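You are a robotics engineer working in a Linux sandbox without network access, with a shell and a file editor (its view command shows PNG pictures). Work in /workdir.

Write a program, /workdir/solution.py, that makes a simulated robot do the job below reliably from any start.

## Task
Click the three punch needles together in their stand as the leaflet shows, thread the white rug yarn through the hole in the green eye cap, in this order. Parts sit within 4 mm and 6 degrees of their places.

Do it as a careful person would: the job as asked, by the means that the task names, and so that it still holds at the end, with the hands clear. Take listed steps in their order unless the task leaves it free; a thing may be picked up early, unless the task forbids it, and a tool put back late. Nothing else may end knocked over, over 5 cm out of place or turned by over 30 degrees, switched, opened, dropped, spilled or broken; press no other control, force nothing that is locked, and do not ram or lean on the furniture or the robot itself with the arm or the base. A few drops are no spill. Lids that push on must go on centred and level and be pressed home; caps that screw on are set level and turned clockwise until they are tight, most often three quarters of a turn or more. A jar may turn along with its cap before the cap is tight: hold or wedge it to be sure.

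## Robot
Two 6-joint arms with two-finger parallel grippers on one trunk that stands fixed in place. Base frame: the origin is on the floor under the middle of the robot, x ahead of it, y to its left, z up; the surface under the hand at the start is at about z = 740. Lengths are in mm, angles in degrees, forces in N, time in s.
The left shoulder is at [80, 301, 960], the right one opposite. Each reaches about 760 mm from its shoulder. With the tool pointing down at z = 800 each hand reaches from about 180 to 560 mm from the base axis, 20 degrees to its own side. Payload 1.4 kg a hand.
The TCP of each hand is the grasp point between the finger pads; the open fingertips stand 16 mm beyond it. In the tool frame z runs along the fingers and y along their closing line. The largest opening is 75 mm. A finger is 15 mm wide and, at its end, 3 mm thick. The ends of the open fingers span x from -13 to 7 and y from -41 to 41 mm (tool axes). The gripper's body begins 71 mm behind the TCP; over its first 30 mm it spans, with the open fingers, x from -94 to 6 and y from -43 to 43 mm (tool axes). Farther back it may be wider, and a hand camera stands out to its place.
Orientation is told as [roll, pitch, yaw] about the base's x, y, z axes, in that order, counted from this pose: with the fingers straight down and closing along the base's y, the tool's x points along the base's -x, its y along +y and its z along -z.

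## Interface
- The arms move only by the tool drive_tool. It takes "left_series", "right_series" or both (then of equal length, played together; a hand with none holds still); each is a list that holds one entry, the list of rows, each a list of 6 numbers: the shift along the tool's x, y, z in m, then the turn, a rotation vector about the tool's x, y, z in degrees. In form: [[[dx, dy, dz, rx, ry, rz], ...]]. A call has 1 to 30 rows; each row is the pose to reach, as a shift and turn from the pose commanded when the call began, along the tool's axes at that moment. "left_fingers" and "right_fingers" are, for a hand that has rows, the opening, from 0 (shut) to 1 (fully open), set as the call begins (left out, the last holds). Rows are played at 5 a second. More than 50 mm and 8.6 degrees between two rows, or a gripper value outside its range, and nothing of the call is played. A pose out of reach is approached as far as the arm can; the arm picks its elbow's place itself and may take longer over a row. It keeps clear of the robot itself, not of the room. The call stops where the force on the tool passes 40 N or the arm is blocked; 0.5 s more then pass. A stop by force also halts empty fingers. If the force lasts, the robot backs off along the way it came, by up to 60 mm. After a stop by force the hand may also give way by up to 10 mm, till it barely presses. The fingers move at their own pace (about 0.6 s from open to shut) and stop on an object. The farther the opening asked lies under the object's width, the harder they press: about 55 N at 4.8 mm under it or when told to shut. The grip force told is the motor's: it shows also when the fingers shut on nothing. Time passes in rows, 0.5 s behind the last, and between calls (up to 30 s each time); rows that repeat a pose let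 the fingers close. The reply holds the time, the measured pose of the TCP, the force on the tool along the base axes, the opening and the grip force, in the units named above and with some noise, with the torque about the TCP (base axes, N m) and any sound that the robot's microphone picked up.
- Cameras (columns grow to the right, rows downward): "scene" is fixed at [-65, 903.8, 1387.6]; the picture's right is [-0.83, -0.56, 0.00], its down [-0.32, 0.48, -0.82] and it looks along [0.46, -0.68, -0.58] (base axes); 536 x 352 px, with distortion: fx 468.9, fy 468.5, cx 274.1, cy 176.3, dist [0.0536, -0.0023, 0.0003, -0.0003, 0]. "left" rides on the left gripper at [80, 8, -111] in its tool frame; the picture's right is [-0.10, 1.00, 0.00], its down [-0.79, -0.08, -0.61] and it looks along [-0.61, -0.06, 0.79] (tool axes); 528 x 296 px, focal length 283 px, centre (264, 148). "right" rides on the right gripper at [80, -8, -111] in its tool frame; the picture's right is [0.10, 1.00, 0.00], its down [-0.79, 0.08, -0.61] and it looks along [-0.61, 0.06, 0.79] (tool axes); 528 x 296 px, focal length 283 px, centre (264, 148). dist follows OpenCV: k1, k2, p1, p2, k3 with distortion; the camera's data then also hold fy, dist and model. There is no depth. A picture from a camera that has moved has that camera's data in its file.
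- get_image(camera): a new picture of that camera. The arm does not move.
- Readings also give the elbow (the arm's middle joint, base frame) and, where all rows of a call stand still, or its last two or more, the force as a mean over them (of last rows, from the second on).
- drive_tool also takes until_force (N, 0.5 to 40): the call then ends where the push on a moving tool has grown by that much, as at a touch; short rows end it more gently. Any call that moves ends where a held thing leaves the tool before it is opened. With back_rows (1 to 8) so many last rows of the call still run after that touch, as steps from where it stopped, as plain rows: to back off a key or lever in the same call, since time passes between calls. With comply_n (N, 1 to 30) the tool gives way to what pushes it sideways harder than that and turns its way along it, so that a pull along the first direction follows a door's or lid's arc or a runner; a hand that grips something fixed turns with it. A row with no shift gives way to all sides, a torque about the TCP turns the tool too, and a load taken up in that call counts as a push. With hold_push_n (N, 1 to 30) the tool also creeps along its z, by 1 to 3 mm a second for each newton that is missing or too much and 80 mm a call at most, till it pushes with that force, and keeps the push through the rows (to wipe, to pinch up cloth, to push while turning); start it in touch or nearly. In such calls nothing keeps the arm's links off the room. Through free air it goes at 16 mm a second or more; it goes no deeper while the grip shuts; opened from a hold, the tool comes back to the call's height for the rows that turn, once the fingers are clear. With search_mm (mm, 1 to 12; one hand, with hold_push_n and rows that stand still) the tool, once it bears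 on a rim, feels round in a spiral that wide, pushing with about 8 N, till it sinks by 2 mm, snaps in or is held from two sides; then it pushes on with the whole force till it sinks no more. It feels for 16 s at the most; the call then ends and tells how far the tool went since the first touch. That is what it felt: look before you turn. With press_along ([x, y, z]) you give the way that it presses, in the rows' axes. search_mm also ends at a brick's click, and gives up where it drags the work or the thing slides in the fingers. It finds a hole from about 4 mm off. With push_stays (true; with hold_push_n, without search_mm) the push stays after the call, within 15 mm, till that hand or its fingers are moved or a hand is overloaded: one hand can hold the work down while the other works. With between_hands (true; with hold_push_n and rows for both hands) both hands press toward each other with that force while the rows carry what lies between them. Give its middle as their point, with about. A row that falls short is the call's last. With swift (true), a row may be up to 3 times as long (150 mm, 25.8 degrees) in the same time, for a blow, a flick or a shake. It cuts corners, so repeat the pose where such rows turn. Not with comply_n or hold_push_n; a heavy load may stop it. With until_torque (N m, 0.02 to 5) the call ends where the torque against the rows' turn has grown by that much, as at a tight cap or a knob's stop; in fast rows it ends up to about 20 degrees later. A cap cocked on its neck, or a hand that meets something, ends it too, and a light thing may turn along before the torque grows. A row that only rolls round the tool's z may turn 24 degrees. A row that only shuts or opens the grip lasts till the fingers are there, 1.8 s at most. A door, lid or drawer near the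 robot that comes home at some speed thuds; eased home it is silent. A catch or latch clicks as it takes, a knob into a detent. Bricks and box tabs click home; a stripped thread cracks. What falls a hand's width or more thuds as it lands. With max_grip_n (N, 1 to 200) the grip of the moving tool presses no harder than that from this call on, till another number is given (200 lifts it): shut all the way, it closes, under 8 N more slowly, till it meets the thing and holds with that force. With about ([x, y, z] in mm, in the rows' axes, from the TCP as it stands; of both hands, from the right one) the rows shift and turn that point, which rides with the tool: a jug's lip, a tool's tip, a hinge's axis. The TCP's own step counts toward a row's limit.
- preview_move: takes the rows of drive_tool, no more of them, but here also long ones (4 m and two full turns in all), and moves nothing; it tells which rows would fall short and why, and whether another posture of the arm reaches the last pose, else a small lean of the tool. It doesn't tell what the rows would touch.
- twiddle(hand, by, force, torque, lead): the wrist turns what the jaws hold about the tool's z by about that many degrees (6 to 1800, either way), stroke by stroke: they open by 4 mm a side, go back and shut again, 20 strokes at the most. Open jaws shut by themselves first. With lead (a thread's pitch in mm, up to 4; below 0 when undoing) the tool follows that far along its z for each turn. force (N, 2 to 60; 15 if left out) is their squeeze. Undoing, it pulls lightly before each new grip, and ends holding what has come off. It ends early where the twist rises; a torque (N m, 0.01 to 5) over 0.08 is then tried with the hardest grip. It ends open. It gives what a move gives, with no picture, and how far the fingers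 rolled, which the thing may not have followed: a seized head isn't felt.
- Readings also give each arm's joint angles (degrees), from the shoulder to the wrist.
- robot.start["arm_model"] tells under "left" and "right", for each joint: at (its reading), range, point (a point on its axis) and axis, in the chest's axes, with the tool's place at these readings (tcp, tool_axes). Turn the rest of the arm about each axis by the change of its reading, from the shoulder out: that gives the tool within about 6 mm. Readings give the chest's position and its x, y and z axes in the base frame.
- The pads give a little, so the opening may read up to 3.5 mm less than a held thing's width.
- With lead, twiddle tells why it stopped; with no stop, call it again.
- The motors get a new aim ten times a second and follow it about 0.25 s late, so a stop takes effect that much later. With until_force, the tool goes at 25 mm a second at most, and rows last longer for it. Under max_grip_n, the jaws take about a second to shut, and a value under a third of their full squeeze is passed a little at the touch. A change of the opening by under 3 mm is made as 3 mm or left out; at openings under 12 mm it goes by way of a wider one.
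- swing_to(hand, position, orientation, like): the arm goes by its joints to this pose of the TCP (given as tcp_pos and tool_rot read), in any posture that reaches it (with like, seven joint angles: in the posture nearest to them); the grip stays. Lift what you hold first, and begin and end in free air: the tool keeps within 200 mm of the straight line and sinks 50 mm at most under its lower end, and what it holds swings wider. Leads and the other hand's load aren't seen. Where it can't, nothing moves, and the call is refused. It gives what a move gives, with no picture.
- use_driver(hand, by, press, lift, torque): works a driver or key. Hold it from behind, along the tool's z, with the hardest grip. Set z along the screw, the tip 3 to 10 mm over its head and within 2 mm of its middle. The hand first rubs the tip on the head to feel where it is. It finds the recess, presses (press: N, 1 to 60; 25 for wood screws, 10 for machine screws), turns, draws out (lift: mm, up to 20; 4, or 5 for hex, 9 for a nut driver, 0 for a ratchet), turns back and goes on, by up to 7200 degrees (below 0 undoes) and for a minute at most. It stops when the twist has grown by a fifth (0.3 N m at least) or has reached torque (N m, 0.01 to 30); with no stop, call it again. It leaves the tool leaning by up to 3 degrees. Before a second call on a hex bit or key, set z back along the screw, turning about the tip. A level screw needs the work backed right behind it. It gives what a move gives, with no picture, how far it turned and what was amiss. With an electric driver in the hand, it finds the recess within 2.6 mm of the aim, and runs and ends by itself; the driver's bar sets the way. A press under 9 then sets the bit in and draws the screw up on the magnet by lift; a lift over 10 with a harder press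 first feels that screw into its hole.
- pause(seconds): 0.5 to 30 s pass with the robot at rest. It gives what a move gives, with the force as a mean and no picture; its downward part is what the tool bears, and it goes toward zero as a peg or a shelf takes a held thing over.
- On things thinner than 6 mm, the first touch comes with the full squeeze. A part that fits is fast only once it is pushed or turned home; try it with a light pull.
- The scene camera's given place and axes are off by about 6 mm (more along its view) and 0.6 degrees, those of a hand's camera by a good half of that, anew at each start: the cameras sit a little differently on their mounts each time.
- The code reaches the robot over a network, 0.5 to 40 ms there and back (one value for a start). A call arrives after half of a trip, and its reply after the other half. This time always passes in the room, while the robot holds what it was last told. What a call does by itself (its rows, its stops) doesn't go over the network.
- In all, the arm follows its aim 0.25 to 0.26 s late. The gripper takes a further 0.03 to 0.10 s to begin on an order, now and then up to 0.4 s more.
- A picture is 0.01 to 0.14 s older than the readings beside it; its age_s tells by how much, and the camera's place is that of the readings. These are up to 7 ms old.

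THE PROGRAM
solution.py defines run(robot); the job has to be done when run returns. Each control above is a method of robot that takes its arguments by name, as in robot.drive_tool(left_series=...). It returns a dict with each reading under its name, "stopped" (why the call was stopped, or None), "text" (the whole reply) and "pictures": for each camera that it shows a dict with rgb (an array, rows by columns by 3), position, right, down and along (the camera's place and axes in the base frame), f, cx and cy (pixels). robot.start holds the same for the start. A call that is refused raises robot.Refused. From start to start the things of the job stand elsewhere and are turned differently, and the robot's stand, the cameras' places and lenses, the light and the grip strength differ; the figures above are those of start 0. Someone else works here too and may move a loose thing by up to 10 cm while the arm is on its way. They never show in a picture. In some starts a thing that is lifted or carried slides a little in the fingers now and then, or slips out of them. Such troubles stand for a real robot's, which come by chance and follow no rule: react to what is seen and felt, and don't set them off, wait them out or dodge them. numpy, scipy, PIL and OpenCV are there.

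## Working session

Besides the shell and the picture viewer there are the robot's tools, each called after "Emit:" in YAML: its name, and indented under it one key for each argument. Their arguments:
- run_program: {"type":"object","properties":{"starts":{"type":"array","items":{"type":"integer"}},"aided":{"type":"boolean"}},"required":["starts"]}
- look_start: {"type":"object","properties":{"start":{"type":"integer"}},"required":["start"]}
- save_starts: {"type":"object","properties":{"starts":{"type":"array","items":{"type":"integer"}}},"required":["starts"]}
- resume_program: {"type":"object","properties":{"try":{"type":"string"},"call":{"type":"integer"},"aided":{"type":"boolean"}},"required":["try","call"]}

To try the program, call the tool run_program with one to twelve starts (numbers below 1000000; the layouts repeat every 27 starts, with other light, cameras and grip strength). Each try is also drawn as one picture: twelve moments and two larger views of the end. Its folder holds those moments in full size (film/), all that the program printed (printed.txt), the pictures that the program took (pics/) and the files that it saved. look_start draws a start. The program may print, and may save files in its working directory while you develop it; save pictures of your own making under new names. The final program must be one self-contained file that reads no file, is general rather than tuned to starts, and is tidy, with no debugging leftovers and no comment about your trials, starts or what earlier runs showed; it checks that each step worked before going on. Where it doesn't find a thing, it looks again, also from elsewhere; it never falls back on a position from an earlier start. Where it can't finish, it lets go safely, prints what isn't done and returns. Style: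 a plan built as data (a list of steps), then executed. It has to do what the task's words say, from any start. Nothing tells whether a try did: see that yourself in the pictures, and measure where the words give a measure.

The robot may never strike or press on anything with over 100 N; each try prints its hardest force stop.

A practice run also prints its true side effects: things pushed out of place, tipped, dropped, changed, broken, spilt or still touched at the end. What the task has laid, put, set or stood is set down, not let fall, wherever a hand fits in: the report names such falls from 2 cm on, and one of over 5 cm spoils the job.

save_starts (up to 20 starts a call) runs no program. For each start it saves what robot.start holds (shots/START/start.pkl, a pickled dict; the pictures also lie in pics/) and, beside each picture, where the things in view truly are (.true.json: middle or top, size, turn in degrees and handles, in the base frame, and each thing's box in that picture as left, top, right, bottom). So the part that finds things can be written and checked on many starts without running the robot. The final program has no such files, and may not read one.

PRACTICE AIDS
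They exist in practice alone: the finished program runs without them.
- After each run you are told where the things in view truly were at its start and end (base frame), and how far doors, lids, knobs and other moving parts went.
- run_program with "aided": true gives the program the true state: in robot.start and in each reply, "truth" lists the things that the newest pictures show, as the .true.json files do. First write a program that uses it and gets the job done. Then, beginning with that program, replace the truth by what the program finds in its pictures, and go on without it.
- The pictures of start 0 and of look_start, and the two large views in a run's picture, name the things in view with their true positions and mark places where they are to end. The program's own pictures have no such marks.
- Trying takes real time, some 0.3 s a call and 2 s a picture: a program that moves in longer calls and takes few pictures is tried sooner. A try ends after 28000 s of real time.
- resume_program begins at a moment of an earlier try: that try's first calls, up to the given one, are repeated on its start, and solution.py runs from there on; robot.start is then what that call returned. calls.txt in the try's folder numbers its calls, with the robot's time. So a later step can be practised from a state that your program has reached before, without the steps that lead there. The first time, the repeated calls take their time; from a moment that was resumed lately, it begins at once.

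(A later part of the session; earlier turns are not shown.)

```bash
cd /workdir && cat src/p7*.py src/p8_a*.py
```

```text
# ---------------------------------------------------------------- the work place: arms, cameras and what is known

PARK = np.array([-55.0, -10, 110, 70, 90, 0])
UNSURVEYED = [Box(at(700, 200, TABLE), np.array([1100, 1600, 170])),
              Box(pose(about(1, -54), [740, 200, 873]), np.array([440, 800, 60])),
              Box(at(900, 200, 880), np.array([300, 800, 280]))]


class Cell:
    def __init__(self, robot):
        self.robot = robot
        first = {name: Picture(data, name) for name, data in robot.start["pictures"].items()}
        self.belief = Belief(first["scene"].told, {})
        self.arms = {hand: Arm(robot, hand, self.belief) for hand in HANDS}
        self.told_mounts = {hand: inverse(self.arms[hand].told) @ first[hand].told for hand in HANDS}
        self.belief.mounts.update(self.told_mounts)
        self.furniture = {"unsurveyed": UNSURVEYED}
        self.last_seen = {}
        self.yarn, self.yarn_hand = None, None
        self.rng = np.random.default_rng(0)

    @property
    def postures(self):
        return {hand: arm.q for hand, arm in self.arms.items()}

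    def known(self):
        return [name for name in THINGS if name in self.belief.frames]

    def place(self, name):
        return self.belief.place(name, self.postures)

    def parent(self, name):
        return self.belief.frames[name][0]

    def held_by(self, hand):
        return [name for name in self.known() if self.parent(name) == hand]

    def borne_by(self, name):
        return [other for other in self.known() if self.parent(other) == name]

    def forget(self, name):
        """Give up a part's place, and the places of those on it."""
        for other in self.borne_by(name):
            self.forget(other)
        self.last_seen[name] = pos(self.place(name))
        del self.belief.frames[name]

    def thing(self, name):
        """A thing with those of its features that the parts put together leave in sight."""
        thing = THINGS[name]
        if name == "stand":
            filled = [PARTS[point].colour for point in self.borne_by(name)]
            return replace(thing, drums=[drum for drum in thing.drums if drum.kind == "disc" or drum.colour not in filled])
        if thing.kind == "point" and self.place(name)[2, 2] > 0.9:
            drums = [replace(drum, slants=(40, 180)) for drum in thing.drums]
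            drums += [Drum(thing.colour, 7, 7, 7.4, "disc", slants=(0, 40)), Drum("bright", 17, 17, 2.8, "disc", slants=(0, 55))]
            return replace(thing, drums=[] if self.borne_by(name) else drums[-1:] if self.parent(name) == "stand" else drums)
        return thing

    def shape(self, name):
        return THINGS[name].shape(self.place(name))

    def shapes(self, skip=()):
        """The things and the furniture, as obstacles."""
        things = [self.shape(name) for name in self.known() if name not in skip]
        return things + [shape for name, shapes in self.furniture.items() if name not in skip for shape in shapes]

    def screens(self):
        """The furniture that can hide a part from a camera."""
        return self.furniture.get("point block", []) + self.furniture.get("leaflet", [])[:1]

    def arm_shapes(self, hand):
        arm = self.arms[hand]
        return arm_shapes(hand, arm.q, arm.tool, arm.gap)

    def obstacles(self, hand):
        return self.shapes(self.held_by(hand)) + self.arm_shapes(OTHER[hand])

    def hand_balls(self, hand):
        """The gripper and what it holds."""
        balls = [gripper_balls(hand, self.arms[hand].gap)]
        balls += [part_balls(THINGS[name], self.belief.relative(name)) for name in self.held_by(hand)]
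        return np.vstack(balls)

    def arm_balls(self, hand, q, balls):
        """Centres and radii of the balls of a hand and its arm."""
        links, radii = link_balls(hand, q)
        return np.concatenate([carry(self.belief.tool(hand, q), balls[:, :3]), links], -2), np.append(balls[:, 3], radii)

    def rooms(self, hand, q, obstacles, balls, reach):
        """How far each ball of the hand and the arm stays from the table, the trunk and the obstacles."""
        points, radii = self.arm_balls(hand, q, balls)
        rooms = np.minimum(clearance(points, radii, obstacles, reach), points[..., 2] - radii - TABLE)
        rooms[..., -1] = np.minimum(rooms[..., -1], 2 * body_room(hand, q, balls))
        return rooms

    def room(self, hand, q, obstacles, balls=None, reach=40.0):
        return self.rooms(hand, q, obstacles, self.hand_balls(hand) if balls is None else balls, reach).min(-1)

    def route(self, hand, goal, margin=22.0):
        """Postures that lead an arm to goal by straight joint moves, or None."""
        arm, obstacles, balls = self.arms[hand], self.obstacles(hand), self.hand_balls(hand)
        ends = np.array([arm.q, goal])
        tight = self.room(hand, ends, obstacles, balls)

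        def free(a, b):
            way = np.linspace(a, b, 4 + int(np.abs(a - b) @ [0.5, 0.5, 0.4, 0.25, 0.2, 0.1]))
            gone = np.abs(way[:, None] - ends) @ [1, 1, 0.8, 0.5, 0.4, 0.2]
            needed = np.minimum(margin, (np.minimum(0.8 * tight, tight) - 0.5 + 0.7 * gone).min(-1))
            return np.all(self.room(hand, way, obstacles, balls, margin + 1) >= needed)

        if free(*ends):
            return [goal]
        tools = self.belief.tool(hand, ends)
        lifts = self.rng.uniform([-120, -60, 30], [30, 60, 220], (30, 1, 3))
        mixed = ends[0] + self.rng.uniform(-0.1, 1.1, (120, 6)) * (ends[1] - ends[0])
        extra = np.vstack([arm.joints_for(shifted(tools, lifts)).reshape(-1, 6),
                           mixed + self.rng.normal([0, -20, 0, 5, 0, 0], [8, 18, 20, 20, 12, 10], (120, 6))])
        extra = extra[joint_room(extra) > 2]
        nodes = np.vstack([ends, extra[self.room(hand, extra, obstacles, balls, margin + 6) > margin + 5]])
        costs, checked = norm((nodes[:, None] - nodes) * [1, 1, 1, 0.7, 0.6, 0.4]) + 8, set()
        for _ in range(150):
            previous = dijkstra(costs, indices=0, return_predecessors=True)[1]
            if previous[1] < 0:
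                break
            chain = [1]
            while chain[0] != 0:
                chain.insert(0, previous[chain[0]])
            for a, b in zip(chain, chain[1:]):
                if (a, b) not in checked and not free(nodes[a], nodes[b]):
                    costs[a, b] = costs[b, a] = 0
                    break
                checked.add((a, b))
            else:
                return list(nodes[chain[1:]])
        return None

    def go(self, hand, goal, pace=32.0):
        """Take an arm to a posture round everything that is known."""
        if joint_room(goal) < -1.5:
            raise Trouble(f"the {hand} arm cannot reach there")
        if np.abs(goal - self.arms[hand].q).max() < 0.5:
            return
        stations = self.route(hand, goal) or self.route(hand, goal, 10.0)
        if stations is None:
            raise Trouble(f"no free way for the {hand} arm")
        self.arms[hand].swing(stations, pace)

    def park(self, hand):
        if np.abs(self.arms[hand].q - PARK).max() > 3:
            self.go(hand, PARK)

    def snap(self, camera):
        picture = Picture(self.robot.get_image(camera=camera)["pictures"][camera], camera)
        if camera in HANDS:
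            self.arms[camera].sharpen(picture.told @ inverse(self.told_mounts[camera]))
            picture.gap = self.arms[camera].gap
        picture.postures = self.postures
        self.situate(picture)
        return picture

    def situate(self, picture):
        picture.place = self.belief.camera(picture)
        if picture.camera in HANDS:
            picture.screens = gripper_screens(self.belief.mounts[picture.camera], picture.gap)

    def viewpoints(self, hand, targets, distances, slants, count, obstacles, margin=25.0):
        """Random free postures in which a hand's camera has a target in the clear upper middle of its view."""
        draw = self.rng.uniform
        slant = np.radians(draw(*slants, count))[:, None]
        ways = heading(draw(0, 360, count)) * np.sin(slant) - UP * np.cos(slant)
        aims = np.atleast_2d(targets)[self.rng.integers(len(np.atleast_2d(targets)), size=count)]
        cameras = pose(frame_along(ways) @ about(2, draw(0, 360, count)) @ about(0, -11),
                       aims - ways * draw(*distances, count)[:, None])
        tools = cameras @ inverse(self.belief.mounts[hand])
        q = self.arms[hand].joints_for(tools[joint_room(solve_joints(hand, tools)) > 0][:2500])
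        q = q[joint_room(q) > 6]
        q = q[self.room(hand, q, obstacles, reach=margin + 1) > margin]
        return q, self.belief.tool(hand, q) @ self.belief.mounts[hand]

    def view(self, target, slants, hands=HANDS, rate=lambda sights: 1, keep_off=()):
        """Look at a spot from close by along a free line of sight; rate weighs the lines.

        With both hands to choose from, the one that is not used is parked.
        """
        offers = []
        for hand in hands:
            obstacles = [*(self.shapes() if len(hands) > 1 else self.obstacles(hand)), *keep_off]
            q, cameras = self.viewpoints(hand, target, (115, 330), slants, 15000, obstacles, 20.0)
            sights, distances = unit(target - pos(cameras)), norm(target - pos(cameras))
            lines = target - sights[:, None] * np.arange(40.0, 120, 8)[:, None]
            scores = np.clip(clearance(lines, 0, obstacles, 15).min(-1) / 12, 0.01, 1) * rate(sights) / distances
            scores /= 1 + norm(q - self.arms[hand].q) / 500
            offers += [(scores[k], hand, q[k]) for k in np.argsort(-scores)[:1]]
        if not offers:
            raise Trouble("no camera can be brought near")
        _, hand, q = max(offers, key=lambda offer: offer[0])
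        if len(hands) > 1:
            self.park(OTHER[hand])
        self.go(hand, q)
        return self.look(hand)

    def sight(self, picture, name, doubt, shapes):
        """Look for a thing's outline in a picture near where it is believed to be."""
        thing, guess = self.thing(name), self.belief.place(name, picture.postures)
        distance = norm(picture.local(pos(guess)))
        width = np.clip(2 + 2.5 * math.sqrt(np.trace(doubt[:3, :3]) / 2) * picture.f[0] / distance, 3, 8)
        floor = np.diag(np.square([0.7, 0.7, 0.7, 0.7, 0.7, 0.7]))
        place, (edges,) = fit_outline(lambda place, span: [thing.trace(picture, place, span, shapes)], guess,
                                      np.linalg.inv(3 * doubt + floor), (width, max(width / 2, 2.5), 2))
        return Sighting(edges, place)

    def sightings(self, picture, names=None):
        """What a picture confirms of the known things, and which it should show but does not."""
        known = self.known()
        places = {name: self.belief.place(name, picture.postures) for name in known}
        names = [name for name in names or known if self.thing(name).drums
                 and picture.shows(carry(places[name], THINGS[name].middles()), -15).any()
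                 and norm(picture.local(pos(places[name]))) < 650]
        found, missed, other_hand = {}, [], OTHER[picture.camera]
        fixed = self.screens() + arm_shapes(
            other_hand, picture.postures[other_hand], self.belief.place(other_hand, picture.postures), self.arms[other_hand].gap)
        for name, doubt in self.belief.doubts(picture, names).items():
            shapes = [THINGS[other].shape(places[other]) for other in known if other != name]
            sighting = self.sight(picture, name, doubt, shapes + fixed)
            r = sighting.residuals(inverse(picture.place) @ places[name])
            surprise = r @ np.linalg.solve(sighting.root @ doubt @ sighting.root.T + np.eye(6), r)
            if sighting.hits >= max(10, 0.45 * sighting.looked) and surprise < 40:
                found[name] = sighting
            elif sighting.looked >= 20:
                missed.append(name)
        return found, missed

    def look(self, hand):
        """Take a picture and learn from it; it keeps the names of what it found and missed."""
        picture = self.snap(hand)
        picture.found, picture.missed = self.sightings(picture)
        if picture.found:
            self.belief.absorb([(picture, picture.found)])
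        return picture
# ---------------------------------------------------------------- the furniture, seen in plan

PLAN_STEP, PLAN_CORNER = 2.5, np.array([180.0, -520.0])
PLAN = np.stack(np.meshgrid(np.arange(PLAN_CORNER[0], 960, PLAN_STEP), np.arange(PLAN_CORNER[1], 760, PLAN_STEP)), -1)
REST_SIZE, PEG_TOP, PEG_SPACING = np.array([160.0, 60.0, 10.0]), 21.0, 50.0
LEAFLET_WIDTH, LEAFLET_LENGTH, LEAFLET_LEAN = 420.0, 328.0, 36.0


def plan_points(height):
    return np.concatenate([PLAN, np.full(PLAN.shape[:2] + (1,), height)], -1)


def in_plan(picture, image, height, shapes=()):
    """An image of a picture laid onto a level, and how much each cell of it counts."""
    points = plan_points(height)
    coarse = points[1::3, 1::3]
    seen = picture.shows(coarse, 3)
    seen[seen] = ~hidden_by(shapes, pos(picture.place), coarse[seen])
    way = pos(picture.place) - coarse
    weight = cv2.erode(seen.astype(np.float32), np.ones((3, 3))) * np.clip(350 * way[..., 2] / norm(way) ** 2, 0, 1) ** 3
    return lookup(image, picture.project(points)), cv2.resize(weight.astype(np.float32), PLAN.shape[1::-1])


def paleness(picture):
    """From 0 for wood to 1 for what is white or grey."""
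    rgb = cv2.GaussianBlur(picture.rgb, (0, 0), 1.0)
    warmth = (rgb[..., 0] - rgb[..., 2]) / (rgb.max(-1) + 25)
    wood = np.percentile(warmth[rgb.max(-1) > 90], 80)
    return np.clip(2.2 - 3 * warmth / max(wood, 0.25), 0, 1) * np.clip(rgb.max(-1) / 30 - 2, 0, 1)


def pale_plan(pictures, height):
    """From -1 where some picture shows wood to 1 where all show something pale; 0 where none shows anything."""
    total = weights = 0
    for picture in pictures:
        pale, weight = in_plan(picture, paleness(picture), height)
        weight = weight * (2.5 - 1.5 * pale)
        total, weights = total + weight * (2 * pale - 1), weights + weight
    return total / (weights + 0.02)


def edge_plan(pictures, height, shapes):
    """Where the pictures agree on edges at a level, by their doubled angle, and on dark dots."""
    total = weights = 0
    for picture in pictures:
        shade, weight = in_plan(picture, np.log(picture.rgb[..., 1] + 15), height, shapes)
        gx, gy = (cv2.Sobel(shade, cv2.CV_32F, k, 1 - k, scale=1 / 4) for k in (1, 0))
        power = gx**2 + gy**2 + 0.15**2
        dots = np.clip(cv2.morphologyEx(shade, cv2.MORPH_BLACKHAT, np.ones((5, 5))), 0, 1)
        total = total + weight[..., None] * np.dstack([(gx**2 - gy**2) / power, 2 * gx * gy / power, dots])
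        weights = weights + weight[..., None]
    return cv2.GaussianBlur(total / (weights + 0.15), (0, 0), 0.7)


def polish(score, start, sizes, rng):
    """Climb from start to better values by random steps; score rates many values at once."""
    best = np.array(start, float)
    for scale in (1, 0.7, 0.5, 0.3, 0.2):
        trials = best + rng.normal(size=(40, len(best))) * sizes * scale * (np.arange(40) > 0)[:, None]
        scores = score(trials)
        best = trials[scores.argmax()]
    return best, scores.max()


def match_plan(maps, points, weights, yaws, rng, allowed=True):
    """The level pose at which a pattern of points, with weights(yaw) for each map, fits best, and its score."""
    reach = int(norm(points).max() / PLAN_STEP) + 2
    best = (-math.inf,)
    for yaw in yaws:
        kernel = np.zeros((2 * reach + 1, 2 * reach + 1, maps.shape[2]), np.float32)
        columns, rows = np.round(points @ about(2, yaw)[:2, :2].T / PLAN_STEP).astype(int).T + reach
        np.add.at(kernel, (rows, columns), weights(yaw))
        fit = sum(cv2.filter2D(maps[..., k], -1, kernel[..., k], borderType=cv2.BORDER_CONSTANT)
                  for k in range(maps.shape[2])) * allowed
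        best = max(best, (fit.max(), *PLAN.reshape(-1, 2)[fit.argmax()], yaw))

    def score(trials):
        spots = points @ np.swapaxes(about(2, trials[:, 2])[:, :2, :2], 1, 2) + trials[:, None, :2]
        values = lookup(maps, (spots - PLAN_CORNER) / PLAN_STEP).reshape(len(trials), len(points), -1)
        return np.sum(values * weights(best[3]), (1, 2))

    (x, y, yaw), fit = polish(score, best[1:], [2, 2, 1.5], rng)
    return pose(about(2, yaw), [x, y, TABLE]), fit


def spot_leaflet(pictures, rng):
    """The middle of the leaflet's foot, with x pointing behind it: pale inside its corners, wood outside."""
    across, back = (grid.ravel() for grid in np.meshgrid(np.arange(-235.0, 236, 5), np.arange(-27.5, 30, 5)))
    inside = (back > 0) & (np.abs(across) < LEAFLET_WIDTH / 2)
    weight = np.where(inside, 1, -1) * np.where(np.abs(np.abs(across) - LEAFLET_WIDTH / 2) < 26, 3, 1) / (8 + np.abs(back))
    return match_plan(pale_plan(pictures, TABLE)[..., None], np.column_stack([back, across]),
                      lambda yaw: weight[:, None] / np.abs(weight).sum(), range(-60, 61, 3), rng, PLAN[..., 0] > 450)


def leaflet_shapes(foot):
    sheet = foot @ pose(about(1, LEAFLET_LEAN), np.zeros(3))
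    return [Box(sheet @ at(15, 0, LEAFLET_LENGTH / 2), np.array([36, LEAFLET_WIDTH + 16, LEAFLET_LENGTH + 12])),
            Box(foot @ at(205, 0, 0), np.array([400, LEAFLET_WIDTH + 16, 40]))]


def spot_board(pictures, size, dotted, shapes, rng):
    """A wooden board by the edges of its top and the row of dots on it."""
    sides = [(np.linspace(-length / 2, length / 2, int(length / 3)), side * width / 2, k)
             for k, (length, width) in enumerate((size[:2], size[1::-1])) for side in (-1, 1)]
    rim = np.array([((a, b), (b, a))[k] + (90 * (1 - k),) for run, b, k in sides for a in run])
    dots = np.array([(x, 0) for x in (-PEG_SPACING, 0, PEG_SPACING)])

    def weights(yaw):
        edges = heading(2 * (rim[:, 2] + yaw)) * (1 + (rim[:, 2:] == 0))
        return np.vstack([edges / np.sum(norm(edges)), np.tile([0, 0, dotted / 3], (3, 1))])

    allowed = np.min([shape.distance(plan_points(TABLE + 5)) for shape in shapes], 0) > 15
    maps = edge_plan(pictures, TABLE + size[2], shapes)
    return match_plan(maps, np.vstack([rim[:, :2], dots]), weights, range(0, 180, 3), rng, allowed)


def spot_skein(pictures, shapes):
    """A box round the thickest pale patch that stands on the table."""
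    pale = np.minimum(pale_plan(pictures, TABLE + 35), pale_plan(pictures, TABLE + 50)) > 0
    pale &= np.min([shape.distance(plan_points(TABLE + 35)) for shape in shapes], 0) > 12
    count, labels, stats, _ = cv2.connectedComponentsWithStats(cv2.morphologyEx(pale.astype(np.uint8), cv2.MORPH_OPEN, np.ones((9, 9))))
    floor = pale_plan(pictures, TABLE)
    best, score = None, 0
    for k in range(1, count):
        if 3000 < stats[k, 4] * PLAN_STEP**2 < 25000:
            grown = [cv2.dilate((labels == k).astype(np.uint8), np.ones((n, n))) > 0 for n in (13, 25)]
            wood = np.mean(floor[grown[1] & ~grown[0]] < -0.3)
            if wood > max(score, 0.35):
                best, score = k, wood
    if best is None:
        return None
    (x, y), (length, width), yaw = cv2.minAreaRect(PLAN[labels == best].astype(np.float32))
    return Box(pose(about(2, yaw), [x, y, TABLE + 36]), np.array([length + 12, width + 12, 76]))


def spot_furniture(cell, pictures):
    """Find what the arms must keep off; what is not made out stays out of the list."""
    furniture, solid = {}, [STAND.shape(cell.place("stand"))]
    foot, fit = spot_leaflet(pictures, cell.rng)
    furniture["leaflet"] = leaflet_shapes(foot)
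    solid += furniture["leaflet"]
    skein = spot_skein(pictures, solid)
    if skein:
        furniture["skein"] = [skein]
        solid.append(skein)
    place, fit2 = spot_board(pictures, BLOCK_SIZE, 1.0, solid, cell.rng)
    furniture["point block"] = [Box(place @ at(z=BLOCK_SIZE[2] / 2), BLOCK_SIZE + [2, 2, 0])]
    solid += furniture["point block"]
    place, fit3 = spot_board(pictures, REST_SIZE, 0.0, solid, cell.rng)
    furniture["handle rest"] = [Box(place @ at(z=REST_SIZE[2] / 2), REST_SIZE + [2, 2, 0])]
    furniture["handle rest"] += [Rod(carry(place, [x, 0, 0]), carry(place, [x, 0, PEG_TOP - 5]), 6)
                                 for x in (-PEG_SPACING, 0, PEG_SPACING)]
    cell.fits = fit, fit2, fit3
    return furniture
```

```bash
cd /workdir && cat src/p8_s*.py src/p9*.py
```

```text
# ---------------------------------------------------------------- surveying the table

WORK_AREA = np.array(list(itertools.product(np.arange(230.0, 800, 30), np.arange(-430.0, 700, 30), [TABLE])))
MIDDLE = np.array([450.0, 180, STAND_TOP])


def view_worth(cameras, points):
    """How well each camera pose would show each point, from 0 to 1."""
    local = carry(inverse(cameras), points)
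    across, down = (np.moveaxis(local[..., :2] / np.maximum(local[..., 2:], 1), -1, 0))
    clear = (np.abs(across) < 0.88) & (down > -0.48) & (down < np.clip(0.6 * np.abs(across) - 0.15, 0, 0.4))
    steep = (pos(cameras)[:, None, 2] - points[:, 2]) / norm(local)
    return clear * np.clip(380 / norm(local), 0, 1) ** 2 * np.clip(2.2 * steep - 0.9, 0, 1)


def sweep(cell, points, wants, count, distances=(280, 400), hands=HANDS):
    """Take pictures from the postures that best show the wanted points; wants is used up as they are seen."""
    options = [cell.viewpoints(hand, points, distances, (0, 45), 8000, cell.shapes()) for hand in hands]
    owner = np.repeat(hands, [len(q) for q, _ in options])
    q, cameras = (np.concatenate(part) for part in zip(*options))
    worth, chosen = np.vstack([view_worth(some, points) for some in np.array_split(cameras, 20)], dtype=np.float32), []
    for _ in range(min(count, len(q))):
        apart = [np.minimum(1, 0.3 + norm(q[:, 3:] - q[k, 3:]) / 90) * (norm(pos(cameras) - pos(cameras[k])) > 60)
                 for k in chosen]
        chosen.append(np.argmax(worth @ wants * np.min(apart + [np.ones(len(q))], 0)))
        wants *= 1 - 0.6 * worth[chosen[-1]]
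    pictures = []
    for hand in sorted(set(owner[chosen]), key=lambda hand: -norm(cell.arms[hand].q - PARK)):
        cell.park(OTHER[hand])
        own = [k for k in chosen if owner[k] == hand]
        while own:
            own.sort(key=lambda k: -norm(q[k] - cell.arms[hand].q))
            cell.go(str(hand), q[own.pop()])
            pictures.append(cell.look(str(hand)))
    return pictures


def searches(cell, near):
    """Ever more pictures: round a place, if there is one, and then of the whole table."""
    pictures = []
    for radius, count in ((130, 4), (math.inf, 12), (math.inf, 12))[near is None:]:
        points = WORK_AREA if radius == math.inf else near * [1, 1, 0] + TABLE * UP + cell.rng.uniform(-radius, radius, (150, 3)) * [1, 1, 0]
        for arm in cell.arms.values():
            if arm.opening > 0:
                arm.set_fingers(0)
        pictures = pictures[-12:] + sweep(cell, points, np.ones(len(points)), count, (220, 340))
        yield pictures


def fit_mount(pictures, guess):
    """Where a camera sits on its gripper, from the outline of the fingers."""
    told = [picture.place for picture in pictures]
    for picture in pictures:
        picture.place, picture.screens = np.eye(4), []
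    seams = {round(picture.gap): finger_seam(picture.gap) for picture in pictures}

    def trace(place, span):
        return [Edges(picture, place, [seams[round(picture.gap)]], span) for picture in pictures]

    tool, _ = fit_outline(trace, inverse(guess), information(3, 3, 4, 0.4, 0.4, 0.4) * len(pictures) / 2,
                          (14, 10, 6, 4, 2.5, 2))
    for picture, place in zip(pictures, told):
        picture.place = place
    return inverse(tool)


def spot_stand(picture):
    """The stand's sighting in a picture that shows all three rings, however far off the camera's place is."""
    rings, eye, best = [], pos(picture.place), None
    for colour in COLOURS:
        spots = [(picture.on_level(centre, STAND_TOP), area) for centre, area in picture.blobs(colour)]
        rings.append([spot for spot, area in spots if 300 < true_area(picture, spot, area) < 1500])
    for red, blue, green in itertools.product(*rings):
        if abs(norm(green - red) - 150) < 35 and norm((red + green) / 2 - blue) < 12:
            middle = eye + (blue - eye) * 150 / norm(green - red)
            guess = pose(about(2, bearing(green - red)), middle) @ at(y=-HOLES["blue"][1])
            place, (edges,) = fit_outline(lambda place, span: [STAND.trace(picture, place, span)], guess,
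                                          information(10, 10, 15, 5, 5, 5), (6, 5, 3, 2))
            sighting = Sighting(edges, place)
            if sighting.hits > max(70, 0.6 * sighting.looked) and (best is None or sighting.hits > best.hits):
                best = sighting
    return best


def true_area(picture, spot, pixels):
    """The area square to the line of sight of so many pixels at a spot."""
    local = picture.local(spot)
    return pixels * local[2] ** 3 / norm(local) / picture.f[0] ** 2


def level(place, height):
    """The upright pose nearest to a place, at a height."""
    return pose(about(2, bearing(rot(place)[:, 0])), [*pos(place)[:2], height])


def resting_poses(part):
    """The ways a part may stand, lie or lean on the table or hang on the point block."""
    tilts = {"point": (90, 76, 106), "handle": (93, 82, 103), "cap": (90, 135)}[part.kind]
    axes = [heading(h) * math.sin(math.radians(t)) + UP * math.cos(math.radians(t))
            for t in tilts for h in range(0, 360, 12 if part.kind != "cap" else 30)]
    poses = pose(frame_along(np.array(axes)), np.zeros(3))
    poses[:, 2, 3] = TABLE - part.lowest(poses)
    heights = [-part.stages[0, 0]] + [BLOCK_SIZE[2] + 7] * (part.kind == "point")
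    return np.array([*(at(z=TABLE + height) for height in heights), *poses])


def colour_match(part, places, pictures):
    """For each place, the matching less the mismatching area of the part's colours, and the area in view."""
    gain, area, views = np.zeros(len(places)), np.zeros(len(places)), 1e-9
    for picture in pictures:
        weight = min(1, 350 / norm(picture.local(pos(places[0])))) ** 2
        views += weight
        for drum in part.drums:
            points, areas = drum.patches()
            points, areas = carry(places, points), areas @ np.swapaxes(rot(places), -1, -2)
            facing = np.maximum(np.sum(areas * unit(pos(picture.place) - points), -1), 0) * weight
            facing *= picture.shows(points[0].mean(0))
            gain += np.sum(facing * (picture.sample(drum.colour, points) - (0.2 if drum.colour == "grey" else 0.4)), -1)
            area += facing.sum(-1)
    return gain / views, area / views


def best_pose(part, picture, pixel, pictures, rng):
    """The resting pose of a part behind a pixel that best explains the colours, with its gain and area."""
    places = resting_poses(part)
    places[:, :3, 3] = picture.on_level(np.tile(pixel, (len(places), 1)), places[:, 2, 3])
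    gain, area = colour_match(part, places, pictures)
    if part.kind == "cap":
        gain[1:] -= 40
    results = []
    for k in np.argsort(-gain)[:1 if part.kind == "cap" else 3]:
        place = places[k]
        for size in (1, 0.6, 0.35):
            jitter = rng.normal(size=(30, 3)) * size * (np.arange(30) > 0)[:, None]
            trials = pose(about(2, 6 * jitter[:, 2]) @ rot(place), pos(place) + jitter * [2.5, 2.5, 0])
            gains, areas = colour_match(part, trials, pictures)
            place = trials[gains.argmax()]
        results.append((gains.max() - 40 * (part.kind == "cap" and k > 0), areas[gains.argmax()], place))
    return max(results, key=lambda result: result[0])


def on_work_area(cell, spot):
    """Whether a spot on the table is before the robot and not behind the leaflet."""
    hidden = [shape.distance(spot) < -3 for shape in cell.furniture.get("leaflet", [])[1:]]
    return norm(WORK_AREA - spot).min() < 70 and not any(hidden)


def spot_parts(cell, pictures, names):
    """Search the pictures for loose parts; gives the place of each that is found."""
    taken = [name for name in cell.known() if name not in names]
    shapes = [THINGS[name].shape(cell.place(name)) for name in taken] + cell.screens()
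    found = {}
    for colour in {PARTS[name].colour for name in names}:
        own = [THINGS[name].shape(cell.place(name)) for name in taken if THINGS[name].colour in (colour, "")]
        blobs = [(area, picture, centre) for picture in pictures for centre, area in picture.blobs(colour)]
        tried, offers = [], []
        for area, picture, centre in sorted(blobs, key=lambda blob: -blob[0]):
            spots = picture.on_level(np.tile(centre, (4, 1)), TABLE + np.array([9.0, 20, 34, 47]))
            if (not 90 < true_area(picture, spots[0], area) < 900 or norm(spots[0] - pos(picture.place)) > 750
                    or not on_work_area(cell, spots[0]) or any(norm(spots - spot).min() < 9 for spot in tried) or any(s.distance(spots).min() < 3 for s in own)):
                continue
            views = [[view for view in pictures if view.shows(spot, 6)
                      and not hidden_by(shapes, pos(view.place), spot[None])[0]] for spot in spots]
            around = np.array([(0, 0, 0), *(4 * heading(np.arange(0, 360, 60)))])
            support = [np.mean([view.sample(colour, spot + around).max() for view in seen] or [0])
                       for spot, seen in zip(spots, views)]
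            if max(support) < 0.55:
                continue
            k = int(np.argmax(np.array(support) - [0, 0.05, 0.1, 0.1]))
            tried.append(spots[k])
            near = sorted(views[k], key=lambda view: norm(view.local(spots[k])))[:5]
            fits = {kind: best_pose(PARTS[f"{colour} {kind}"], picture, centre, near, cell.rng) for kind in KINDS}
            for kind, (gain, seen_area, guess) in fits.items():
                if f"{colour} {kind}" in names and gain > 0.75 * max(fit[0] for fit in fits.values()) and gain > 0.12 * seen_area:
                    place, share = refine_part(PARTS[f"{colour} {kind}"], guess, near, shapes)
                    offers.append((share + gain / seen_area, f"{colour} {kind}", place, share))
        for _, name, place, share in sorted(offers, key=lambda offer: -offer[0]):
            apart = all(norm(pos(place) - pos(other)) > 10 for other in found.values())
            if name not in found and share > 0.45 and apart:
                found[name] = place
    return found


def refine_part(part, guess, pictures, shapes):
    """Fit a part's outline in several pictures; gives its place and the share of its outline that is seen."""
    place, traced = fit_outline(lambda place, span: [part.trace(view, place, span, shapes) for view in pictures],
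                                guess, information(3, 3, 3, 5, 5, 1), (4, 3, 2))
    return place, sum(edges.hits(place) for edges in traced) / max(20, sum(edges.looked for edges in traced))


def lying(part, spots, bearings):
    """Poses in which a part rests flat on the table: a cap upright, the others on their sides."""
    tilt, height = {"point": (90, 8), "handle": (92.5, 13), "cap": (0, 6.5)}[part.kind]
    return pose(about(2, bearings + 90) @ about(0, tilt), spots * [1, 1, 0] + (TABLE + height) * UP)


def resting(part, place, tolerance=3.0):
    """A place set onto the table where it nearly lies flat there, with the spread of its errors."""
    axis = rot(place)[:, 2]
    flat = lying(part, pos(place), bearing(axis))
    if angle_between(axis, rot(flat)[:, 2]) < (12 if part.kind == "cap" else 5) and abs(flat[2, 3] - place[2, 3]) < tolerance:
        return flat, (3, 3, 0.05, 0.05, 0.05, 0.01) if part.kind == "cap" else (3, 0.1, 3, 0.4, 4, 0.01)
    return pose(frame_along(axis), pos(place)), (3, 3, 3, 4, 4, 0.01)


def calibrate(cell, pictures):
    """Find the stand, the furniture and the parts in the survey's pictures, and with them the errors of the arms."""
    belief = cell.belief
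    for hand in HANDS:
        belief.mounts[hand] = fit_mount([picture for picture in pictures if picture.camera == hand], belief.mounts[hand])
    for picture in pictures:
        cell.situate(picture)
    fresh = belief.mean.copy(), belief.cov.copy()
    views = [(picture, {"stand": sighting}) for picture in pictures if (sighting := spot_stand(picture))]
    if len({picture.camera for picture, _ in views}) < len(HANDS):
        raise Trouble("the stand is not in sight of both hands")
    stand = level(views[0][0].place @ views[0][1]["stand"].relative, STAND_TOP)
    belief.put("stand", stand, (60, 60, 0.2, 0.1, 0.1, 15))
    belief.absorb(views, 1.5, 6)
    for _ in range(2):
        for picture in pictures:
            cell.situate(picture)
        cell.furniture = {"leaflet": leaflet_shapes(spot_leaflet(pictures, cell.rng)[0])}
        for name, place in spot_parts(cell, pictures, list(PARTS)).items():
            belief.put(name, *resting(PARTS[name], place, 5))
        views = [(picture, cell.sightings(picture)[0]) for picture in pictures]
        size = len(fresh[0])
        belief.mean[:size], belief.cov[:size, :], belief.cov[:, :size] = fresh[0], 0, 0
        belief.cov[:size, :size] = fresh[1]
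        belief.put("stand", level(cell.place("stand"), STAND_TOP), (20, 20, 0.2, 0.1, 0.1, 5))
        for name in set(cell.known()) & set(PARTS):
            belief.loosen(name, np.where(np.diag(belief.cov)[belief.slots[name]] > 4, 8, 0))
        belief.absorb(views, 1.2, 6)
    cell.furniture = spot_furniture(cell, pictures)
    cell.yarn = spot_yarn(pictures, [cell.shape("stand")])
    return views


def take_survey(cell):
    """Pictures of the whole table, and by each hand of its middle, with open and with shut fingers."""
    x, y, _ = WORK_AREA.T
    wants, pictures = np.where((x < 760) & (y > -350) & (y < 660), 1, 0.3), []
    for hand in HANDS:
        cell.park(hand)
    for hand in HANDS:
        middle = 1.0 * (norm((WORK_AREA - MIDDLE)[:, :2]) < 190)
        for opening in (FULL_GAP, 0):
            cell.arms[hand].set_fingers(opening)
            pictures += sweep(cell, WORK_AREA[middle > 0], middle[middle > 0], 2, (300, 430), (hand,))
    wants *= np.prod(1 - 0.6 * view_worth(np.array([picture.place for picture in pictures]), WORK_AREA), 0)
    return pictures + sweep(cell, WORK_AREA, wants, 12)


def survey(cell):
    """Learn where everything is."""
    calibrate(cell, take_survey(cell))


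def note_parts(cell, pictures, name):
    """Look for a part in pictures, along with any of its colour whose place is not known."""
    names = [other for other in PARTS if other == name or other not in cell.known()]
    found = spot_parts(cell, pictures, names)
    for other, place in found.items():
        for mistaken in cell.known():
            if mistaken in PARTS and cell.parent(mistaken) is None and norm(pos(cell.place(mistaken)) - pos(place)) < 12:
                cell.forget(mistaken)
        cell.belief.put(other, *resting(PARTS[other], place))
    if found:
        cell.belief.absorb([(picture, cell.sightings(picture, list(found))[0]) for picture in pictures], 1.0, 4)
    return name in found


def from_elsewhere(picture, target):
    """A rating of lines of sight that likes those far from the one of a picture."""
    return lambda sights: np.minimum(angle_between(sights, target - pos(picture.place)) / 35, 1) ** 2


def confirm_part(cell, name):
    """Make a loose part out afresh in two close pictures, or forget it."""
    target = pos(cell.place(name))
    pictures = [cell.view(target, (0, 40))]
    pictures.append(cell.view(target, (0, 50), (pictures[0].camera,), from_elsewhere(pictures[0], target)))
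    if note_parts(cell, pictures, name) and norm(pos(cell.place(name)) - target) < 45:
        return True
    if name in cell.known():
        cell.forget(name)
    return False


def locate(cell, name):
    """Find a loose part: where it was, round there, or anywhere on the table."""
    if name in cell.known() and confirm_part(cell, name):
        return
    for pictures in searches(cell, cell.last_seen.get(name)):
        if note_parts(cell, pictures, name) and confirm_part(cell, name):
            return
    raise Trouble(f"the {name} is not to be found")
# ---------------------------------------------------------------- choosing how to take a part

FINGER_TIP = np.array([[5.6, 0, 15], [-8.1, 0, 15]])
HOVER = 50.0
ROLLS = np.arange(0.0, 360, 10)


@dataclass
class Grip:
    """How a kind of part is held."""
    width: float
    opening: float
    pad: tuple  # where its axis crosses the finger pads, in the tool frame
    middle: float  # the place on its axis that is held
    floor: float  # the fingertips stay above this place on its axis
    pitches: tuple  # angles between the fingers and its downward axis


GRIPS = {"point": Grip(15.5, 34, (0, 0, 10.5), 0, -5, (-90, -75, -65, -60, -55, -50, -45, -30, -15, 0, 15, 30, 50, 55, 60, 65, 75, 90)),
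         "handle": Grip(19.6, 44, (-1.5, 0, 8), 1.5, -30, (-90, -80, -70, -60, -52, -30, 0, 30, 52, 60, 70, 80, 90)),
         "cap": Grip(24, 44, (-1.3, 0, 10), 0, -4.4, (-60, -50, -40, -30, -20, -10, 0, 10, 20, 30, 40, 50))}
PRESS_GRIPS = {"handle": Grip(10, 30, (-1.3, 0, 12), 41.5, 38.5, (-30, -20, -10, 0, 10, 20, 30)),
               "cap": replace(GRIPS["cap"], pitches=(-30, -20, -10, 0, 10, 20, 30))}
SEATED = {"point": 7, "handle": 52, "cap": 44.5}  # height of a part's origin over that of what it sits on


def hold_for(grip, pitch):
    """A part's pose in the tool frame when it is held at a pitch."""
    R = about(1, 180 + pitch)
    along = max(grip.middle, grip.floor - ((FINGER_TIP - grip.pad) @ R[:, 2]).min())
    return pose(R, grip.pad - along * R[:, 2])


def support_of(name):
    part = PARTS[name]
    return {"point": "stand", "handle": f"{part.colour} point", "cap": f"{part.colour} handle"}[part.kind]


def seat_on_support(name):
    part = PARTS[name]
    return at(*(HOLES[part.colour] if part.kind == "point" else (0, 0)), SEATED[part.kind])


def ease(cell, hand, stations, opening, loose, firm=()):
    """From 0 (impossible) to 1, how easily a tool passes through each series of poses (station, series, 4, 4).

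    It may come close to the firm shapes, whose places are well known, and keeps farther off the loose ones.
    """
    if not stations.size:
        return np.zeros(0)
    q = cell.arms[hand].joints_for(stations)
    score = np.clip(joint_room(q).min(0) / 16 - 0.1, 0, 1) * (np.abs(np.diff(q, axis=0)).max((0, 2)) < 30)
    balls = gripper_balls(hand, opening)
    wanted = np.concatenate([np.clip(2.4 - 0.08 * balls[:, 2], 1.2, 10), np.full(12, 20)])
    for postures in q:
        if (live := score > 0).any():
            rooms = cell.rooms(hand, postures[live], firm, balls, 21) / wanted
            score[live] = np.minimum(score[live], 1.4 * rooms.min(-1) - 0.4)
        if (live := score > 0).any():
            rooms = clearance(*cell.arm_balls(hand, postures[live], balls), loose, 26) / (wanted + 5)
            score[live] = np.minimum(score[live], rooms.min(-1) + 0.1)
    return np.maximum(score, 0)


def from_above(tools):
    return shifted(tools, np.array([0, HOVER / 2, HOVER])[:, None, None] * UP)


@dataclass
class Grasp:
    hand: str
    pitch: float
    roll: float  # of the hand round the part's axis
    score: float


def seat_options(cell, hand, name, hold):
    """The ease of seating a held part at each roll."""
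    tools = rolled(cell.place(support_of(name)) @ seat_on_support(name), ROLLS) @ inverse(hold)
    return ease(cell, hand, from_above(tools), GRIPS[PARTS[name].kind].opening,
                cell.shapes([name, "stand"]), [cell.shape("stand")])


def pick_options(cell, hand, name, places, hold):
    """The ease of taking a part from each of some places, or of laying it there."""
    tools = places @ inverse(hold)
    scores = np.clip(1 - 2 * np.abs(tools[:, 2, 1]), 0, 1)
    scores[scores > 0] *= ease(cell, hand, from_above(tools[scores > 0]), GRIPS[PARTS[name].kind].opening, cell.shapes([name]))
    return scores


def seat_table(cell, name):
    """For each hand and pitch, the ease of seating a part that was taken at each roll."""
    grip, table = GRIPS[PARTS[name].kind], {}
    for hand, pitch in itertools.product(HANDS, grip.pitches):
        scores = seat_options(cell, hand, name, hold_for(grip, pitch))
        scores = np.minimum(scores, ndimage.uniform_filter1d(scores, 3, mode="wrap"))
        table[hand, pitch] = np.maximum(scores, np.roll(scores, len(ROLLS) // 2) if PARTS[name].kind == "cap" else scores.max())
    return table


def pick_grasps(cell, name):
    """The grasps by which a part can be taken from where it is, the easiest first."""
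    grip, places, grasps = GRIPS[PARTS[name].kind], rolled(cell.place(name), ROLLS), []
    for hand, pitch in itertools.product(HANDS, grip.pitches):
        scores = pick_options(cell, hand, name, places, hold_for(grip, pitch))
        grasps += [Grasp(hand, pitch, roll, score) for roll, score in zip(ROLLS, scores) if score > 0]
    return sorted(grasps, key=lambda grasp: -grasp.score)


def both(first, second):
    """The ease of doing two things."""
    return np.minimum(first, second) + 0.2 * first * second


def best_direct(grasps, table):
    """The grasp that serves best both to pick a part up and to seat it."""
    return max((replace(grasp, score=both(grasp.score, table[grasp.hand, grasp.pitch][round(grasp.roll / 10)]))
                for grasp in grasps), key=lambda grasp: grasp.score)


def free_spots(cell, count, room, skip=()):
    """Random spots on the middle of the table with so much room round them."""
    spots = cell.rng.uniform([270, -200, TABLE + 8], [600, 580, TABLE + 8], (count, 3))
    return spots[clearance(spots, 0, cell.shapes(skip), room + 1) > room]


def relay_places(cell, name, table):
    """Free places on the table from which a part could be taken and seated, and how easily."""
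    part, grip, places, scores = PARTS[name], GRIPS[PARTS[name].kind], [], []
    for hand in HANDS:
        for pitch in sorted(grip.pitches, key=lambda pitch: -table[hand, pitch].max())[:4]:
            spots = free_spots(cell, 900, 20 - part.stages[0, 0], [name])
            if cell.yarn is not None:
                spots = spots[norm(spots[:, None] - cell.yarn[::3]).min(-1) > 55]
            rolls = cell.rng.choice(ROLLS if part.kind == "cap" else [90, 270], len(spots))
            places.append(lying(part, spots, cell.rng.uniform(0, 360, len(spots))))
            scores.append(both(pick_options(cell, hand, name, rolled(places[-1], rolls), hold_for(grip, pitch)),
                               table[hand, pitch][np.round(rolls / 10).astype(int)]))
    return np.concatenate(places), np.concatenate(scores)


def plan_laying(cell, hand, name, hold, roll, places, scores):
    """The score and the pose of the best of some rated places for laying a part down that is held so."""
    best = np.argsort(-scores)[:400]
    rolls = np.array([roll, roll + 180] if PARTS[name].kind == "cap" else [90, 270])
    places = rolled(places[best, None], rolls).reshape(-1, 4, 4)
    scores = both(np.repeat(scores[best], 2) + 0.02, pick_options(cell, hand, name, places, hold))
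    scores /= 1 + norm(pos(places) - pos(cell.place(name))) / 2500
    return scores.max(), places[scores.argmax()]


def plan_relay(cell, name, grasps, table):
    """The best grasp for moving a part to where it can be taken better, and that place."""
    rated, offers, tried = relay_places(cell, name, table), [], set()
    for grasp in grasps:
        if (sort := (grasp.hand, grasp.pitch // 25, grasp.roll // 90)) not in tried and len(tried) < 10:
            tried.add(sort)
            score, place = plan_laying(cell, grasp.hand, name, hold_for(GRIPS[PARTS[name].kind], grasp.pitch), grasp.roll, *rated)
            offers.append((replace(grasp, score=both(grasp.score, score)), place))
    return max(offers, key=lambda offer: offer[0].score)


def plan_press(cell, name):
    """The grasp from above in which pressing down bends an arm least."""
    grip, place, grasps = PRESS_GRIPS[PARTS[name].kind], cell.place(name), []
    for hand, pitch in itertools.product(HANDS, grip.pitches):
        tools = rolled(place, ROLLS) @ inverse(hold_for(grip, pitch))
        scores = ease(cell, hand, from_above(tools), grip.opening, cell.shapes([name, "stand"]), [cell.shape("stand")])
        for roll, score, tool in zip(ROLLS[scores > 0], scores[scores > 0], tools[scores > 0]):
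            bend = np.abs(jacobian(hand, cell.arms[hand].joints_for(tool))[2] / STIFFNESS)
            grasps.append(Grasp(hand, pitch, roll, score / (1 + 5 * norm(bend)) / (1 + abs(pitch) / 60)))
    if not grasps:
        raise Trouble(f"no hand can get over the {name}")
    return max(grasps, key=lambda grasp: grasp.score * cell.rng.uniform(0.9, 1))
```

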